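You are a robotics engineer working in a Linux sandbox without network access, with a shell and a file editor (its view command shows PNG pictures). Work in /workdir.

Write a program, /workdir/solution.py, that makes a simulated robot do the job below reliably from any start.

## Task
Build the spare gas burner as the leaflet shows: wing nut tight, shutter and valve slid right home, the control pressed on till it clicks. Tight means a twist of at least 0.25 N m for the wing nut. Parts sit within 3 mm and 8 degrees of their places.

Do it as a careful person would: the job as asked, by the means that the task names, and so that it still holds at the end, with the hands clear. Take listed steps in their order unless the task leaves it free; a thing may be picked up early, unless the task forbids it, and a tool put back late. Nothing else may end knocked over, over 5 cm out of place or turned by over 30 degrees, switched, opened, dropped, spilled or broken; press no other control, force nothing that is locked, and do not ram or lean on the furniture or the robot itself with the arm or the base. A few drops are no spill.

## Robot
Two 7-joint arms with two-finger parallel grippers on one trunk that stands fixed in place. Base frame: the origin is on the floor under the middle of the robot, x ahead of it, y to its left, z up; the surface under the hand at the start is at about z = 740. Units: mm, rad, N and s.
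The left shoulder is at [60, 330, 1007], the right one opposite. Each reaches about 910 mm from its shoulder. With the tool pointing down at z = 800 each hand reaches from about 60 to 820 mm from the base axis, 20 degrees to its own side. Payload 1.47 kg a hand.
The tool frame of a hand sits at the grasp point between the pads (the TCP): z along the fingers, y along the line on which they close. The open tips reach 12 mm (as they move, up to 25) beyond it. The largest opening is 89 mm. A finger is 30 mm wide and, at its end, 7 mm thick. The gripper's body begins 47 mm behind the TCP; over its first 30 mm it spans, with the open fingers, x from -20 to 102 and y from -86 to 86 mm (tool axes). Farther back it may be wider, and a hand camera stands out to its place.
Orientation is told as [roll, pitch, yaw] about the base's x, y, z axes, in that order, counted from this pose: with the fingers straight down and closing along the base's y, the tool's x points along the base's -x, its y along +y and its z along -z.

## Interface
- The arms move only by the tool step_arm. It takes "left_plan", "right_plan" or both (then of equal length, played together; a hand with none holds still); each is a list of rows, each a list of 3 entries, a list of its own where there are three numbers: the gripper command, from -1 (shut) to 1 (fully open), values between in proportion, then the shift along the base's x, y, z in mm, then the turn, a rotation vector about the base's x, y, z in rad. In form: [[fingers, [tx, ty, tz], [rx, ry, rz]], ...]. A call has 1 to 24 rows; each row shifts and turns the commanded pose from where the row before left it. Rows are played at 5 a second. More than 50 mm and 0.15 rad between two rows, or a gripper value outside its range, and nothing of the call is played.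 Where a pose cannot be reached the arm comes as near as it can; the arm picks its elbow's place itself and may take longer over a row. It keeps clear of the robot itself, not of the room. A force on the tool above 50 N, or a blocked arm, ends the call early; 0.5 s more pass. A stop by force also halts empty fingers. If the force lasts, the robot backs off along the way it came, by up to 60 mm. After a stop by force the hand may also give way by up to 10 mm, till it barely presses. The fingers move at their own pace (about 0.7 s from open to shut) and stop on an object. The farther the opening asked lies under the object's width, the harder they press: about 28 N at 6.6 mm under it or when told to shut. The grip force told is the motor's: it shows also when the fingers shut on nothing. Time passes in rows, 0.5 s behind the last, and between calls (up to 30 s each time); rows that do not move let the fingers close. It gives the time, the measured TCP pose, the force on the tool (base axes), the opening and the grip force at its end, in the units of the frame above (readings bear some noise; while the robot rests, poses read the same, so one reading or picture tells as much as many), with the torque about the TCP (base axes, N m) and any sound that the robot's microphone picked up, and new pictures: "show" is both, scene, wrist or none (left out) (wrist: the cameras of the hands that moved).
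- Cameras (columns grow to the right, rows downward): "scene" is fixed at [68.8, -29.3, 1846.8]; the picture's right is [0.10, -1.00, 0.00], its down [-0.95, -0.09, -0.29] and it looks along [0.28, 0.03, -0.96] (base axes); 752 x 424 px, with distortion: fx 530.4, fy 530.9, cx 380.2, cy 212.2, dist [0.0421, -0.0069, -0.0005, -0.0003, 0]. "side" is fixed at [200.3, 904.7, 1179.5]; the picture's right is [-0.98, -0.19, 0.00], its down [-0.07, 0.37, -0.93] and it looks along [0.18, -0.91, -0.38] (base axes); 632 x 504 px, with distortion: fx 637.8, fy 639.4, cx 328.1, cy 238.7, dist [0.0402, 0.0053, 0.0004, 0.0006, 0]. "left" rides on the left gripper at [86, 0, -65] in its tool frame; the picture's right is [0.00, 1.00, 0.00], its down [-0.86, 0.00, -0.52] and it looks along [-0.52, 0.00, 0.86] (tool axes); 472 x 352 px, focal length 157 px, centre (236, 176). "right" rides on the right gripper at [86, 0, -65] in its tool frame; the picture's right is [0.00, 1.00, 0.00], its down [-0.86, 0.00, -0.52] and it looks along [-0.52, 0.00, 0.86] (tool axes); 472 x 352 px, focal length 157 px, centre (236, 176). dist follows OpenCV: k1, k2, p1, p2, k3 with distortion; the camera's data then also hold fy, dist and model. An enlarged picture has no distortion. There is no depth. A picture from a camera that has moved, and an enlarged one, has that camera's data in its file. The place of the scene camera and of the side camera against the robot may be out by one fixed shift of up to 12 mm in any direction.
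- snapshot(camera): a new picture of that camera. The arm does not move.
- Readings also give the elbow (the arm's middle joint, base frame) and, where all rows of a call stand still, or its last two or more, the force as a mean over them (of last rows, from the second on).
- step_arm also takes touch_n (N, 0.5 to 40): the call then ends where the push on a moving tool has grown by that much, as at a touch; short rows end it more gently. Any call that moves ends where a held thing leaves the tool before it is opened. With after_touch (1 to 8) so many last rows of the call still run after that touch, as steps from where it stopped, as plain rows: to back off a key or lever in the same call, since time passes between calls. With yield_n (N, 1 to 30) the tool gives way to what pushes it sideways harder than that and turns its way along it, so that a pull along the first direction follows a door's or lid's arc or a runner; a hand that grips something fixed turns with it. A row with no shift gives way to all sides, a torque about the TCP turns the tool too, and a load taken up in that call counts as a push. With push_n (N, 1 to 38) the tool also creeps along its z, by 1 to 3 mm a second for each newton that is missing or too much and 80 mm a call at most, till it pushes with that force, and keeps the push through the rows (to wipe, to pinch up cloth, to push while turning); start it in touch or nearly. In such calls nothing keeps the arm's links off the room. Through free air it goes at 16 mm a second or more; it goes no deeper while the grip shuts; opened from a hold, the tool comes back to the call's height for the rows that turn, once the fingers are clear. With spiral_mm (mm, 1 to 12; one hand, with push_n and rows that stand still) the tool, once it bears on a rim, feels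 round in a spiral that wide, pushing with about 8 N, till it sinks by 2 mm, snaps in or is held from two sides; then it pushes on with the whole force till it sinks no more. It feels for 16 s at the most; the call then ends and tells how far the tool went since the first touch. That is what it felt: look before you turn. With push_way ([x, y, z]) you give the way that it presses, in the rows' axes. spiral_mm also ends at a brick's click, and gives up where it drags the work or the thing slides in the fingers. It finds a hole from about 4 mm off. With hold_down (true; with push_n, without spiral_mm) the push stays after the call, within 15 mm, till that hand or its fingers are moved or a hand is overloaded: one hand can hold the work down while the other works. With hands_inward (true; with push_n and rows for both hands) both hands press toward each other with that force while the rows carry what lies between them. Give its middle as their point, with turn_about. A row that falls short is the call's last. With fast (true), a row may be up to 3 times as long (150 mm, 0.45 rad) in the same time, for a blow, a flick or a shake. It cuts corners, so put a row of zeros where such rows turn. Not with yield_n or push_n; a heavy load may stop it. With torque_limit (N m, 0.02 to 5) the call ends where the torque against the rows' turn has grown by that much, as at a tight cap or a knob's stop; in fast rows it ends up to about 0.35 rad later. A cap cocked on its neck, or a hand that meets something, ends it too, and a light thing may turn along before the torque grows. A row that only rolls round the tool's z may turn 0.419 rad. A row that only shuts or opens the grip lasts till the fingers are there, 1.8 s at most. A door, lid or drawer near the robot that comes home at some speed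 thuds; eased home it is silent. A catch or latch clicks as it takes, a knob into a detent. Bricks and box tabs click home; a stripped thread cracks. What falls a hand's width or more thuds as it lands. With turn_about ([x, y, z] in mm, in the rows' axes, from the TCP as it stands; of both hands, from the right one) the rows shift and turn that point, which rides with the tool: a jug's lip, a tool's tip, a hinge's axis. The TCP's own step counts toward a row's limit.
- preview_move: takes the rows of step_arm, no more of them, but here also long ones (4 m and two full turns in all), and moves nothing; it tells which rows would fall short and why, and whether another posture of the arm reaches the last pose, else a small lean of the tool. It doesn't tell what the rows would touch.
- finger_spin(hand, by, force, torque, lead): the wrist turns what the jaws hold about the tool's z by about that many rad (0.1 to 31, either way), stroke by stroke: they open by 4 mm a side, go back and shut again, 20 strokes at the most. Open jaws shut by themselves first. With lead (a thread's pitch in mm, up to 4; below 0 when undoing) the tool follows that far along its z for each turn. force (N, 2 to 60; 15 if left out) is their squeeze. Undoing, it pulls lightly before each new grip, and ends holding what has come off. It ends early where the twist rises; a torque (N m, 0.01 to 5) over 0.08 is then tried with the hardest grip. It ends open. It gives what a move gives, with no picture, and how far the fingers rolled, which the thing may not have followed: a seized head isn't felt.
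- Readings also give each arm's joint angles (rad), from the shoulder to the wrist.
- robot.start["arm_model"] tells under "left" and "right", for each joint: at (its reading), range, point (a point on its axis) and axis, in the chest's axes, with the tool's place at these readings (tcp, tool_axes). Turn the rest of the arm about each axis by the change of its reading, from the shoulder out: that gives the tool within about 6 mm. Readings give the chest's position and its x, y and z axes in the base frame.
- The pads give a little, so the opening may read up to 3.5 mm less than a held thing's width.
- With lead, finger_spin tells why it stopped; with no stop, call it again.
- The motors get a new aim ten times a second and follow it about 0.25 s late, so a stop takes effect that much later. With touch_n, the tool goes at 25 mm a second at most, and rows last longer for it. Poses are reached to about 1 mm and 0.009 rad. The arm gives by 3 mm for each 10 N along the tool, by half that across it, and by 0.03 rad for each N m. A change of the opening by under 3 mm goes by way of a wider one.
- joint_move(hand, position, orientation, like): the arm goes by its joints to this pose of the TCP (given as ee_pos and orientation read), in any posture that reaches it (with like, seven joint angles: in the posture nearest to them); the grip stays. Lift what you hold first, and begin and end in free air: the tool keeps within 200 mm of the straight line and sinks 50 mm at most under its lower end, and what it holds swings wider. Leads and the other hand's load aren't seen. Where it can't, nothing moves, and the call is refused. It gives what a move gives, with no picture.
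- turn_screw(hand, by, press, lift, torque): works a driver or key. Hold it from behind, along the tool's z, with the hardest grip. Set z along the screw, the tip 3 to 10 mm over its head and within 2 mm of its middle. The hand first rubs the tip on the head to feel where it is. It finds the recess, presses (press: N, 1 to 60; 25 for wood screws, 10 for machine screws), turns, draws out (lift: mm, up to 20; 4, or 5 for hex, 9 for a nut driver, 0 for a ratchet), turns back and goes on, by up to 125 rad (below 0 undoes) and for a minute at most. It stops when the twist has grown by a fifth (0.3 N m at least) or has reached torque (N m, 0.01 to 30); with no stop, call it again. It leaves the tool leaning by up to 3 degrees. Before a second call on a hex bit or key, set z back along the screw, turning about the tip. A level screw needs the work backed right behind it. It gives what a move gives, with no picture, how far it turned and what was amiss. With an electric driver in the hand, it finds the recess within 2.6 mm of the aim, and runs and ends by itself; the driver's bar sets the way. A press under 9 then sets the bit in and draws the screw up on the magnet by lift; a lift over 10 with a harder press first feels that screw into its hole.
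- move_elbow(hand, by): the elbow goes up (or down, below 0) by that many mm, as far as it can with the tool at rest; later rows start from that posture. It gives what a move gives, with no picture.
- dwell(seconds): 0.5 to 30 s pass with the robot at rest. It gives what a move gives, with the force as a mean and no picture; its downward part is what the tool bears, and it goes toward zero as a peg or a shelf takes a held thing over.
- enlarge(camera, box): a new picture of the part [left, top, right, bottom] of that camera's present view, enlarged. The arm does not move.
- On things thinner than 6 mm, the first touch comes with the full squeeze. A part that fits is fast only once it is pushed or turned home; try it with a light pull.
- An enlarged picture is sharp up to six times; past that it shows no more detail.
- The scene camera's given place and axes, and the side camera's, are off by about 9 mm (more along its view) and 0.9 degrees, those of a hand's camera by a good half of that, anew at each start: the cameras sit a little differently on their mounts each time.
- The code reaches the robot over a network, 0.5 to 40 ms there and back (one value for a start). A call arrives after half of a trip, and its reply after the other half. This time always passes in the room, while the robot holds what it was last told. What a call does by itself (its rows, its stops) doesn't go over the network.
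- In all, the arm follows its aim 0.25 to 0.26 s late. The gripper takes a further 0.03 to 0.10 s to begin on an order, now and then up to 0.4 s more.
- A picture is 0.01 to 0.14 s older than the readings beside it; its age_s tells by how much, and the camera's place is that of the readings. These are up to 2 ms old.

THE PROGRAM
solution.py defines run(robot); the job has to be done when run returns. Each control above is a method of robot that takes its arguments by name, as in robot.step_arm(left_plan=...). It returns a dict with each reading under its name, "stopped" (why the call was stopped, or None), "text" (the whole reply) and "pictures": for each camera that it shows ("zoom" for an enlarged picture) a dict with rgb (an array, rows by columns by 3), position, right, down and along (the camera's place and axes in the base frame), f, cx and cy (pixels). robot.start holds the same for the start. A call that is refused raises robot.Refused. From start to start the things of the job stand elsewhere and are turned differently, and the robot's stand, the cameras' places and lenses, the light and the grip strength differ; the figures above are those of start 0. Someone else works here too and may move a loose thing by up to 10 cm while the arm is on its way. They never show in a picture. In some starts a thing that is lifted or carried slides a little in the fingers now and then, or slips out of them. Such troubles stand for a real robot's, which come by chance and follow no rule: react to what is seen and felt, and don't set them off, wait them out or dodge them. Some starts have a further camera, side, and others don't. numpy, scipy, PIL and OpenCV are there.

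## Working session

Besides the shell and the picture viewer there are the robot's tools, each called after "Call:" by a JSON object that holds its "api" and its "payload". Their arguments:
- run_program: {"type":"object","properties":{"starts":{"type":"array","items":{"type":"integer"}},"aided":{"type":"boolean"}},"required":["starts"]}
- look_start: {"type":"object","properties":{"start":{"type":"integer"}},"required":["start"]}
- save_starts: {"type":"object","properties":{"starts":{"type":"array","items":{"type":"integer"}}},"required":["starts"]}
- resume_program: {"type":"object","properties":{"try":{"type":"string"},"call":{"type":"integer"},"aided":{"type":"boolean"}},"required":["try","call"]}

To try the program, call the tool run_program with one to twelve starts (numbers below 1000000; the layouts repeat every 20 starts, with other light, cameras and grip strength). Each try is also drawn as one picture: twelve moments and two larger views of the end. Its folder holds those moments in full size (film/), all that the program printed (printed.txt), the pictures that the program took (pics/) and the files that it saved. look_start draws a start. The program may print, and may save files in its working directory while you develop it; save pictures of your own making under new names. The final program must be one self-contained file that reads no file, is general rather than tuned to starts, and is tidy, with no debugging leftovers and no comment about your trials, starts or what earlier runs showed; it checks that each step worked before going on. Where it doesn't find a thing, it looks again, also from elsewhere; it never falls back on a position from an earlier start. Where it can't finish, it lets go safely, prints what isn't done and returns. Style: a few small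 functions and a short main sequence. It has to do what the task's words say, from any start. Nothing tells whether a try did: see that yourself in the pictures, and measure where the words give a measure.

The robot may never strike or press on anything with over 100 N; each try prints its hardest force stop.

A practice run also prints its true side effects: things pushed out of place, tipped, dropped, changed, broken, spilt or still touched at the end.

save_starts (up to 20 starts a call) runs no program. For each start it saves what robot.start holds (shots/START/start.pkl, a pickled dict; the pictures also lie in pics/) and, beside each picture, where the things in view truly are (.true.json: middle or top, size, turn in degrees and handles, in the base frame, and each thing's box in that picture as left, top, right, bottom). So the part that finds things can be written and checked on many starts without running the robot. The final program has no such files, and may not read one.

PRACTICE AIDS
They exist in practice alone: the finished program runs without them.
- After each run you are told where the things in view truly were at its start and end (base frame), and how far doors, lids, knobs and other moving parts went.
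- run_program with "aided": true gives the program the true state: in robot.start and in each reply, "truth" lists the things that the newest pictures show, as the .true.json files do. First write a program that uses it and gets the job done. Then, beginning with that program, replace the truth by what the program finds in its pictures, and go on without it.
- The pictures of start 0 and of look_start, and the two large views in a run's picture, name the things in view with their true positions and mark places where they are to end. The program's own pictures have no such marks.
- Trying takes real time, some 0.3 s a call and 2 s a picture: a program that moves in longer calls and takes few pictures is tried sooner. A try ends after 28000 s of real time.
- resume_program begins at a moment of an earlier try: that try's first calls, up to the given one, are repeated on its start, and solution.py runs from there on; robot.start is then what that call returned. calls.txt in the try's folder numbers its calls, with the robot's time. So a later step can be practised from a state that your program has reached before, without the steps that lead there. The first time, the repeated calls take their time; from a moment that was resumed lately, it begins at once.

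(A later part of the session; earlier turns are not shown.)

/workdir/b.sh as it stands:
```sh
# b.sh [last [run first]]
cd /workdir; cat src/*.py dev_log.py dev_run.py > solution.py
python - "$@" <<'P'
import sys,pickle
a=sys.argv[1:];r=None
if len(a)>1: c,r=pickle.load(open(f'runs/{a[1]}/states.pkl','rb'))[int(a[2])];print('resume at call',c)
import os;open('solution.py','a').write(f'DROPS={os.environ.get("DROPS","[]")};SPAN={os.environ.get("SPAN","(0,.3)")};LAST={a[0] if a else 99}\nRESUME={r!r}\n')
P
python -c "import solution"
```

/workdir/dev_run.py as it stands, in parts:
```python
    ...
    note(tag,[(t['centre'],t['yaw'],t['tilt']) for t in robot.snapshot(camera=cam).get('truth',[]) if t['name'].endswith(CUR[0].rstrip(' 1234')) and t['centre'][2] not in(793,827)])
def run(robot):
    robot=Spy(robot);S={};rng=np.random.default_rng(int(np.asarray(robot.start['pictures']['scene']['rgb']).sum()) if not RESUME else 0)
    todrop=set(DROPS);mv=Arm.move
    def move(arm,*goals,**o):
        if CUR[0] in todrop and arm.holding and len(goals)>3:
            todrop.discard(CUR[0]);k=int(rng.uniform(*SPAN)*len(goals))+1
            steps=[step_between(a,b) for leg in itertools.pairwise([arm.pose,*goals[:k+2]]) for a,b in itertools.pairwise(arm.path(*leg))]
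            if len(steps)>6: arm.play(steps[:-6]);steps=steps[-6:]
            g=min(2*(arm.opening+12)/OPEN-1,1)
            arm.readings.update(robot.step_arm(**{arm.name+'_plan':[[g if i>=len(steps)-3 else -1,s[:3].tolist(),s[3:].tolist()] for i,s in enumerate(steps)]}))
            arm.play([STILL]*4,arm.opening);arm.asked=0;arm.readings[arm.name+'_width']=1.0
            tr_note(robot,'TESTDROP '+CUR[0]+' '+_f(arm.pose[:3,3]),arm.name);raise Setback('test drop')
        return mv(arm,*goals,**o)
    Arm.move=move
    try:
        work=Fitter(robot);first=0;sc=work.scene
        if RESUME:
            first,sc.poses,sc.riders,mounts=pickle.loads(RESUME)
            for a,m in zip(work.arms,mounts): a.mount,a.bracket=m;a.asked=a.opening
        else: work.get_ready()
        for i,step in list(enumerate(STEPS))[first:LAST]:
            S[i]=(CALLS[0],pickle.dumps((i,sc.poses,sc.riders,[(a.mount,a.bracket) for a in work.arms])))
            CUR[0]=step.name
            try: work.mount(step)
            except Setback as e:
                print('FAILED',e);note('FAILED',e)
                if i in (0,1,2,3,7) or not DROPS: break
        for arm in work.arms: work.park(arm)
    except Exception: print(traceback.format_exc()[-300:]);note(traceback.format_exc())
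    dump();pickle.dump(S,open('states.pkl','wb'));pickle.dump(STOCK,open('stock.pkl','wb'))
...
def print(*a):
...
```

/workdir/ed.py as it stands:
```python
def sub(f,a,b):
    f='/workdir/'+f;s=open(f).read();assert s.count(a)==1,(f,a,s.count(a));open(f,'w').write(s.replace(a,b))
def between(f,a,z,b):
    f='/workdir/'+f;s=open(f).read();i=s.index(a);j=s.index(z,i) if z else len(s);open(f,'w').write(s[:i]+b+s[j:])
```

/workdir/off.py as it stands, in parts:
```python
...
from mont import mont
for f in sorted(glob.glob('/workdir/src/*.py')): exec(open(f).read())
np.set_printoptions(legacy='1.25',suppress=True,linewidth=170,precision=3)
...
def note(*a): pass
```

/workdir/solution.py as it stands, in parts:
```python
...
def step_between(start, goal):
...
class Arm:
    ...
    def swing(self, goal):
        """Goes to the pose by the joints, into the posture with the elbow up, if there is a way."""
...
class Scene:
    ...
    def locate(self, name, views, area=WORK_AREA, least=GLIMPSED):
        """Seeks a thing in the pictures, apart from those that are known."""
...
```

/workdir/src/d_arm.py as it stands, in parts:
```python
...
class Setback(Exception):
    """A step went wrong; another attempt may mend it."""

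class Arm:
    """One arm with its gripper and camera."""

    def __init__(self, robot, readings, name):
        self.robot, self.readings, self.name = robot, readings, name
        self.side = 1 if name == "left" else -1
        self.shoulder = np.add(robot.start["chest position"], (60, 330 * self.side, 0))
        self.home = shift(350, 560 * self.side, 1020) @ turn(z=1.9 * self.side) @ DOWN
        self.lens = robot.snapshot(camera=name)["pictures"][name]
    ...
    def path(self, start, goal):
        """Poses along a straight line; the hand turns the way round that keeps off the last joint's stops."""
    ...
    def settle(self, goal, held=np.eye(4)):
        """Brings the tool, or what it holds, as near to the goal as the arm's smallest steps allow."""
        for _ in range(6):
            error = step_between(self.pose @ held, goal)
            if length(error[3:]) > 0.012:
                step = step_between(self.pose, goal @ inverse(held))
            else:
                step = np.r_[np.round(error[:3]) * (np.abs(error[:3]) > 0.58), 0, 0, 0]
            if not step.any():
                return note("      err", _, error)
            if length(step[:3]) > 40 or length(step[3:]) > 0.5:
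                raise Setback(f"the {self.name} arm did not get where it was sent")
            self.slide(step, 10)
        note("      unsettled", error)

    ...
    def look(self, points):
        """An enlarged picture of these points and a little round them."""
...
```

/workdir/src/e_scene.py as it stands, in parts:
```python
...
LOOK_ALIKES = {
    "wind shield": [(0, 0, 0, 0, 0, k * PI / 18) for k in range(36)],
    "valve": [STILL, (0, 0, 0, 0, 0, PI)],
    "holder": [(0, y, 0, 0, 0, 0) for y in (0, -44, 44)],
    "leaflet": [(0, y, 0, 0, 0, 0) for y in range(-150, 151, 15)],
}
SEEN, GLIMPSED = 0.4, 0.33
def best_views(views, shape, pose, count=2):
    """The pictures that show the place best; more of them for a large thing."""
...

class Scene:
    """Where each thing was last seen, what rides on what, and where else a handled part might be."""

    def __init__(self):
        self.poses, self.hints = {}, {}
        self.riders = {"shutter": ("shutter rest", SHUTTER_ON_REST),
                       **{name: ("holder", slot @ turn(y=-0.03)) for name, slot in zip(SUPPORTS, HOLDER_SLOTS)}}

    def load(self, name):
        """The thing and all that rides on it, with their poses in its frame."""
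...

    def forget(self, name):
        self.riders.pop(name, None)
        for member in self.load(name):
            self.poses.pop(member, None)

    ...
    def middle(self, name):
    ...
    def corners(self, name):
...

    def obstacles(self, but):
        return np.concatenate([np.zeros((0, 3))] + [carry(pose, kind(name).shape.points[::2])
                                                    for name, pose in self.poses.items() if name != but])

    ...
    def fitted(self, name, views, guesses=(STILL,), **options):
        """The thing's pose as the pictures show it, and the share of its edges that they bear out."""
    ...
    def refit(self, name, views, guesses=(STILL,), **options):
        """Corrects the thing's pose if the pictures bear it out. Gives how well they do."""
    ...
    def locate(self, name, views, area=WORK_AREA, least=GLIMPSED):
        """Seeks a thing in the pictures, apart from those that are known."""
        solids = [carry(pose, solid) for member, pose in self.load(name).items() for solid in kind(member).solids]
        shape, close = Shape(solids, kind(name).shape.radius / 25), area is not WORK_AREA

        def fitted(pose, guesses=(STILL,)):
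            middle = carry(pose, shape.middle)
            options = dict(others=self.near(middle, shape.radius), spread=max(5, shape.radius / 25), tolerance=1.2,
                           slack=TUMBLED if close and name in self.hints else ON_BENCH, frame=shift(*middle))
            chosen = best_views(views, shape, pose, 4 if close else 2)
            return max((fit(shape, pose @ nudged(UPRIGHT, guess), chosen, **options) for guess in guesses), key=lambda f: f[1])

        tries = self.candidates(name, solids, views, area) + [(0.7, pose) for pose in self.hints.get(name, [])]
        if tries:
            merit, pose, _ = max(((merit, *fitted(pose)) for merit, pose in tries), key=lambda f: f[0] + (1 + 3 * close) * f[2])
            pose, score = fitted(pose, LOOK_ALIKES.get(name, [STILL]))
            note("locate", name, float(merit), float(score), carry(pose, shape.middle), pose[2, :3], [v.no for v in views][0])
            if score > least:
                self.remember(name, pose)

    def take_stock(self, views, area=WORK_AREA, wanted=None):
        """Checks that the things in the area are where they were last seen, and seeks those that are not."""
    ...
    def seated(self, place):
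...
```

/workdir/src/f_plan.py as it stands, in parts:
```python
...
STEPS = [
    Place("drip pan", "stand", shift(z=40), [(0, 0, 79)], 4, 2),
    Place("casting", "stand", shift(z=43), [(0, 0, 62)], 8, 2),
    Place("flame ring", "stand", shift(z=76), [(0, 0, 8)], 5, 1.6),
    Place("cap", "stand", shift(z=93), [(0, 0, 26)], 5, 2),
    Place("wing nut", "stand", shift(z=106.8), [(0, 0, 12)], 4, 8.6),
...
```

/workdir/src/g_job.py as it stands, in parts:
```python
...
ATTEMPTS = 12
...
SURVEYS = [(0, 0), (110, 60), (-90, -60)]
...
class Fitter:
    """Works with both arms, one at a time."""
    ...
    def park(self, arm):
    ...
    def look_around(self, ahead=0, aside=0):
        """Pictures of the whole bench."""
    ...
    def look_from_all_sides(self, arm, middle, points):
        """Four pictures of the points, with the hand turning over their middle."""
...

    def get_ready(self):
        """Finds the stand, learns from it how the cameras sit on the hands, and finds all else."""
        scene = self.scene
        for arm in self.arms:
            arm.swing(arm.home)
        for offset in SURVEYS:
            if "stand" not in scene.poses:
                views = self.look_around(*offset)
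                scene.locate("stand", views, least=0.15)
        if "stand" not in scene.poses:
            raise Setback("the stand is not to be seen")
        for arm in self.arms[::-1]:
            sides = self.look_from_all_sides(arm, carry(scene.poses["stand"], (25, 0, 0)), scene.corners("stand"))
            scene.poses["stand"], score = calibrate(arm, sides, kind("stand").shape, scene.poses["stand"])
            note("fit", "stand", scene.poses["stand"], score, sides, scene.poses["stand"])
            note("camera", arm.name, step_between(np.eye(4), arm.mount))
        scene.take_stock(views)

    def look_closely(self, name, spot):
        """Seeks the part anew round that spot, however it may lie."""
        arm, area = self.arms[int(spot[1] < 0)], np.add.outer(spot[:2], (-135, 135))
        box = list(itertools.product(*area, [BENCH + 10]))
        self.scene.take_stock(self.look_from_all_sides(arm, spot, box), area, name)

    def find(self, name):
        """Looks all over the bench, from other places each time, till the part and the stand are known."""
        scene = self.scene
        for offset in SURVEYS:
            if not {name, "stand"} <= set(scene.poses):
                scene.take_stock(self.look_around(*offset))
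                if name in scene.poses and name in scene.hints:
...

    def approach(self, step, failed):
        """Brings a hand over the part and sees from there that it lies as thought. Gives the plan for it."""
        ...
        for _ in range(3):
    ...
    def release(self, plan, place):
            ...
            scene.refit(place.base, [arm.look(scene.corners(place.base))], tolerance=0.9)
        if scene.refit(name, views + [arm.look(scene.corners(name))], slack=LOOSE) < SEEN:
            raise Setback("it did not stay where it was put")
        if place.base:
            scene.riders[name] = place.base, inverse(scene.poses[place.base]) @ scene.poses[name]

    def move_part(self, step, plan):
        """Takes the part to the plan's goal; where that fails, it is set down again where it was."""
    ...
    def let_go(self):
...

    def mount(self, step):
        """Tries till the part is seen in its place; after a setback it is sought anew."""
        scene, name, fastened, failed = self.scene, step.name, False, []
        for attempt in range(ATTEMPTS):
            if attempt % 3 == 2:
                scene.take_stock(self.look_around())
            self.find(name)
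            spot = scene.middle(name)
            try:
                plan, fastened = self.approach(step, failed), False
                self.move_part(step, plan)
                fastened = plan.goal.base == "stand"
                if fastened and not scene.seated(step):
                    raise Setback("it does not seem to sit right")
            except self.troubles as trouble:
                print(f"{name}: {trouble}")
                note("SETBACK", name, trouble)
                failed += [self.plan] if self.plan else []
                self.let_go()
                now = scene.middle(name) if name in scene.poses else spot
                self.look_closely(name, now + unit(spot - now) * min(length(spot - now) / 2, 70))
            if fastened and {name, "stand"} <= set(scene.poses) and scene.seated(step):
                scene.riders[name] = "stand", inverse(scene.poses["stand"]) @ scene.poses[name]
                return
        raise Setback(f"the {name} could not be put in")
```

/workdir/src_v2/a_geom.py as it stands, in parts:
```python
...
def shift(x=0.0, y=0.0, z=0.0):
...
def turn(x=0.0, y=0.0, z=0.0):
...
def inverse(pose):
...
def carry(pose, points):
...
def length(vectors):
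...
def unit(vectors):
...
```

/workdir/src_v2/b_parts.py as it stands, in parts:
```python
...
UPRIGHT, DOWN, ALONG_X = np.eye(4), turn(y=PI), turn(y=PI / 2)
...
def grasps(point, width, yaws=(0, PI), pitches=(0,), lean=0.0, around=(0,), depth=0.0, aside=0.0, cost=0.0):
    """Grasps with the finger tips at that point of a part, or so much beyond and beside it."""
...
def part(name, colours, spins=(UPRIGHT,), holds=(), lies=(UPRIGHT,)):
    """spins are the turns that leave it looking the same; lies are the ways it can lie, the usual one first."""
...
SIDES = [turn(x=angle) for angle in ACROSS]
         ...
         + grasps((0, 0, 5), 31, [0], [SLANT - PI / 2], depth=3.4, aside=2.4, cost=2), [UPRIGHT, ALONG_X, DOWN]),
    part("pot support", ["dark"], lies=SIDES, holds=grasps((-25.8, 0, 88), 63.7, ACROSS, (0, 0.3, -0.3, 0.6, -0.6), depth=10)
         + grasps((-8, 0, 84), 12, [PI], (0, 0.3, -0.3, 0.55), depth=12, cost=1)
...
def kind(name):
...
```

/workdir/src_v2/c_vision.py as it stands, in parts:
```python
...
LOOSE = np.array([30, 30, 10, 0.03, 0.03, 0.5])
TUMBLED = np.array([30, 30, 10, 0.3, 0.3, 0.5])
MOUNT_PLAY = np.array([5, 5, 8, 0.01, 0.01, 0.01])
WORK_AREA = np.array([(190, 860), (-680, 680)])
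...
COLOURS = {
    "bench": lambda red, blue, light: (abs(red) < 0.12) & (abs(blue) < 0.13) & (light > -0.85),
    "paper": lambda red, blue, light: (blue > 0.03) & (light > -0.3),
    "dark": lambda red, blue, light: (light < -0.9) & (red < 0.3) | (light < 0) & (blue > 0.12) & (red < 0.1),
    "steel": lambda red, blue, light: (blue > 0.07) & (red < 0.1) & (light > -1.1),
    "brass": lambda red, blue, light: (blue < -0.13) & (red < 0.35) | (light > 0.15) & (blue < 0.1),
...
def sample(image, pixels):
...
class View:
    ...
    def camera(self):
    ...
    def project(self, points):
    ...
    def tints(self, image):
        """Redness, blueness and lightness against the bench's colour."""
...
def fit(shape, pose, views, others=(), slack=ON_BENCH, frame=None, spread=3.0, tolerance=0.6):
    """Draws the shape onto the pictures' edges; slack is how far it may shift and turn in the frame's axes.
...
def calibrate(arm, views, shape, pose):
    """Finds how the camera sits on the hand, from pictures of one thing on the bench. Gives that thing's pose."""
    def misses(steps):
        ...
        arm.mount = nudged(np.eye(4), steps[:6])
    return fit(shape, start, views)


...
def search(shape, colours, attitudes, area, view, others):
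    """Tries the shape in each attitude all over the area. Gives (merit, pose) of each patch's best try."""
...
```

```bash
cd /workdir && cat > /tmp/e.py <<'E'
import sys;sys.path.insert(0,'/workdir')
from ed import *
sub('src/d_arm.py','''                return note("      err", _, error)
''','''                note("      err", _, error)
                return
''')
sub('src/c_vision.py','''TUMBLED =''','''PINNED = np.array([0.05, 0.05, 3, 0.03, 0.03, 0.5])
TUMBLED =''')
sub('src/b_parts.py','''part("pot support", ["dark"], lies=SIDES, holds=grasps(''','''part("pot support", ["dark"], lies=[*SIDES, turn(y=-1.016)],
         holds=grasps(''')
sub('src/e_scene.py','''class Scene:''','''def red_on_top(pose, views):
    """The control's pose, end over end if need be: its outline is much the same both ways, but only its top is red."""
    shape, agreed = kind("control").shape, []
    faces = shape.triangles.mean(1)
    for view in views:
        points = faces[np.sum(shape.normals * unit(carry(inverse(pose), view.camera[:3, 3]) - faces), 1) > 0.4]
        colours = sample(view.image, view.project(carry(pose, [points])))[0]
        agreed += list(COLOURS["red"](*view.tints(colours)) == (points[:, 2] > 12.4))
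    return pose if np.mean(agreed) > 0.5 else pose @ shift(*2 * shape.middle) @ DOWN


class Scene:''')
sub('src/e_scene.py','''            pose, score = fitted(pose, LOOK_ALIKES''','''            if name == "control" and name in self.hints:
                pose = red_on_top(pose, best_views(views, shape, pose, count))
            pose, score = fitted(pose, LOOK_ALIKES''')
sub('src/e_scene.py','''area is not WORK_AREA

''','''area is not WORK_AREA
        count = 4 if close else 2

''')
sub('src/e_scene.py','best_views(views, shape, pose, 4 if close else 2)','best_views(views, shape, pose, count)')
sub('src/g_job.py','''        if scene.refit(name, views + [arm.look(scene.corners(name))], slack=LOOSE) < SEEN:
            raise Setback("it did not stay where it was put")
''','''        views.append(arm.look(scene.corners(name)))
        pose, score = max((scene.fitted(name, views, slack=slack) for slack in (PINNED, LOOSE)), key=lambda found: found[1])
        if score < SEEN:
            raise Setback("it did not stay where it was put")
        scene.poses[name] = pose
''')
between('src/g_job.py','    def find(self','    def approach','''    def find(self, name, spot=None, survey=False):
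        """Looks round the spot, if one is given, and then all over the bench, till the part and the stand are known."""
        scene = self.scene
        if spot is not None:
            self.look_closely(name, spot)
        for offset in SURVEYS:
            if survey or not {name, "stand"} <= set(scene.poses):
                lost, survey = name not in scene.poses, False
                scene.take_stock(self.look_around(*offset))
                if lost and name in scene.poses and name in scene.hints:
                    self.look_closely(name, scene.middle(name))
        for thing in {name, "stand"} - set(scene.poses):
            raise Defeat(f"the {thing} is not to be seen")

''')
between('src/g_job.py','    def mount(self',None,'''    def mount(self, step):
        """Tries till the part is seen in its place; after a setback it is sought anew."""
        scene, name = self.scene, step.name
        fastened, failed, spot = False, [], None
        for attempt in range(ATTEMPTS):
            self.plan = before = None
            try:
                self.find(name, spot, attempt % 3 == 2)
                before, spot = scene.middle(name), None
                if not (fastened and scene.seated(step)):
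                    plan, fastened = self.approach(step, failed), False
                    self.move_part(step, plan)
                    fastened = plan.goal.base == "stand"
                if fastened and not scene.seated(step):
                    raise Setback("it does not seem to sit right")
                if fastened:
                    return scene.attach(name, "stand")
            except self.troubles as trouble:
                print(f"{name}: {trouble}")
                note("SETBACK", name, trouble)
                failed += [self.plan] if self.plan else []
                spot = None if before is None else scene.likely_spot(name, before)
                self.let_go()
        raise Defeat(f"the {name} could not be put in")

    def finish(self):
        """Lets go and takes both hands clear of the work."""
        self.let_go()
        for arm in self.arms:
            with contextlib.suppress(*self.troubles):
                self.park(arm)
''')
sub('src/g_job.py','''            scene.riders[name] = place.base, inverse(scene.poses[place.base]) @ scene.poses[name]
''','''            scene.attach(name, place.base)
''')
sub('src/e_scene.py','''    def forget(self''','''    def attach(self, name, base):
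        self.riders[name] = base, inverse(self.poses[base]) @ self.poses[name]

    def forget(self''')
sub('src/e_scene.py','''    def obstacles(self''','''    def likely_spot(self, name, before):
        """Where to seek a part after a setback: a little back along its way from where it was before."""
        now = self.middle(name) if name in self.poses else before
        return now + unit(before - now) * min(length(before - now) / 2, 70)

    def obstacles(self''')
sub('src/d_arm.py','''class Arm:''','''class Defeat(Exception):
    """The job cannot go on."""


class Arm:''')
sub('src/g_job.py','raise Setback("the stand is not to be seen")','raise Defeat("the stand is not to be seen")')
sub('src/g_job.py','''            scene.poses["stand"], score = calibrate(arm, sides, kind("stand").shape, scene.poses["stand"])
            note("fit", "stand", scene.poses["stand"], score, sides, scene.poses["stand"])
''','''            scene.poses["stand"] = calibrate(arm, sides, kind("stand").shape, scene.poses["stand"])
''')
sub('src/c_vision.py','    return fit(shape, start, views)\n','    return fit(shape, start, views)[0]\n')
open('/workdir/src/h_main.py','w').write('''

def run(robot):
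    fitter, left = Fitter(robot), list(STEPS)
    try:
        fitter.get_ready()
        while left:
            fitter.mount(left[0])
            left.pop(0)
    except (Defeat, *fitter.troubles) as trouble:
        print(f"Stopped: {trouble}.")
    finally:
        fitter.finish()
        print(f"Not done: {', '.join(step.name for step in left)}." if left else "The burner is built.")
''')
sub('dev_run.py','except Setback as e','except Defeat as e')
sub('dev_run.py','for arm in work.arms: work.park(arm)','work.finish()')
E
python /tmp/e.py && cat > f.sh <<'E'
cd /workdir; cat src/*.py | grep -v '^ *note(' > ${1:-solution.py}; python -m pyflakes ${1:-solution.py} 2>/dev/null; python -m py_compile ${1:-solution.py}; grep -n "note" ${1:-solution.py}; wc ${1:-solution.py}
E
sh f.sh /tmp/final.py; cat > t_i.py <<'E'
# replay take_stock calls with a wanted part
from off import *
import off,re
for run in sys.argv[2:]:
    d='runs/'+run;n=0
    for s in pickle.load(open(d+'/stock.pkl','rb')):
        poses,riders,hints,ids,area,wanted=pickle.loads(s)
        if wanted and re.search(sys.argv[1],wanted) and n<int(os.environ.get('N',1)):
            n+=1;V,_=load(d,ids);sc=Scene();sc.poses,sc.riders,sc.hints=poses,riders,hints
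            off.note=lambda *a:a[0]=='locate' and print(run[-3:],a[1],'%.2f %.2f'%a[2:4],a[4].round(),a[5].round(1),a[6])
            sc.take_stock([V[i] for i in ids],area,wanted)
E
N=3 python t_i.py control $(ls runs | grep ^022)
```

```text
 1316  8511 68593 /tmp/final.py
141 control 0.96 0.77 [ 532. -202.  749.] [0. 0. 1.] 120
143 control 0.96 0.92 [ 378. -201.  750.] [-0. -0.  1.] 247
145 control 0.89 0.87 [ 304. -219.  751.] [-0. -0.  1.] 223
145 control 0.88 0.94 [ 482. -254.  749.] [-0.  0. -1.] 244
145 control 0.94 0.84 [ 462. -221.  751.] [-0. -0.  1.] 265
145 shutter 0.48 0.38 [450. -62. 756.] [-0.1  1.   0.2] 265
148 control 0.95 0.91 [ 313. -235.  750.] [-0. -0.  1.] 148
149 control 0.85 0.83 [ 475. -144.  748.] [-0.2 -0.  -1. ] 187
149 wing nut 0.83 0.49 [414. -98. 748.] [-0.2  1.  -0. ] 187
149 control 0.89 0.91 [ 475. -144.  750.] [-0.  0. -1.] 192
152 control 0.88 0.82 [ 306. -362.  751.] [-0. -0.  1.] 130
152 control 0.81 0.92 [320.   3. 748.] [ 0.  -0.1 -1. ] 151
152 control 0.88 0.85 [ 493. -299.  748.] [-0.1 -0.  -1. ] 161
156 control 0.86 0.87 [512. -92. 749.] [-0.1 -0.  -1. ] 114
157 control 0.76 0.84 [ 437. -309.  751.] [-0. -0.  1.] 203
157 control 0.47 0.49 [566. -83. 685.] [-0.1  0.5 -0.8] 246
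157 control 0.70 0.70 [551. -84. 848.] [-0.  -0.1 -1. ] 250
```

```bash
cd /workdir && grep -h -B1 " camera " runs/0{19,21,22}_*/notes.txt | grep -o "\] 0\.[0-9]*" | sort | tr -d '\n]'; echo; cat > /tmp/e.py <<'E'
import sys;sys.path.insert(0,'/workdir')
from ed import *
between('src/g_job.py','    def get_ready(self','    def look_closely','''    def calibrated(self, arm):
        """Learns from the stand how the camera sits on the hand. Tells whether the pictures then agree."""
        scene = self.scene
        views = self.look_from_all_sides(arm, carry(scene.poses["stand"], (25, 0, 0)), scene.corners("stand"))
        scene.poses["stand"], score = calibrate(arm, views, kind("stand").shape, scene.poses["stand"])
        note("camera", arm.name, float(score), step_between(np.eye(4), arm.mount))
        return score > SEEN

    def get_ready(self):
        """Finds the stand, calibrates the cameras on it, and finds all else."""
        for arm in self.arms:
            arm.swing(arm.home)
        for offset in SURVEYS:
            with contextlib.suppress(*self.troubles):
                views = self.look_around(*offset)
                self.scene.forget("stand")
                self.scene.locate("stand", views, least=0.15)
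                if "stand" in self.scene.poses and all(map(self.calibrated, self.arms[::-1])):
                    return self.scene.take_stock(views)
            for arm in self.arms:
                arm.mount = np.eye(4)
        raise Defeat("the stand is not to be seen")

''')
sub('src/c_vision.py','    return fit(shape, start, views)[0]\n','    return fit(shape, start, views)\n')
sub('src/c_vision.py',"Gives that thing's pose.","Gives that thing's fit.")
E
python /tmp/e.py && sh b.sh && tail -2 solution.py
```

```text
 0.59 0.59 0.60 0.60 0.60 0.60 0.61 0.61 0.61 0.61 0.61 0.61 0.62 0.62 0.62 0.62 0.62 0.62 0.62 0.62 0.63 0.63 0.63 0.63 0.63 0.63 0.63 0.63 0.63 0.63 0.63 0.64 0.64 0.64 0.64 0.64 0.64 0.64 0.64 0.64 0.65 0.65 0.65 0.65 0.65 0.65 0.65 0.65 0.66 0.66 0.66 0.66 0.66 0.66 0.67 0.67
DROPS=[];SPAN=(0,.3);LAST=99
RESUME=None
```

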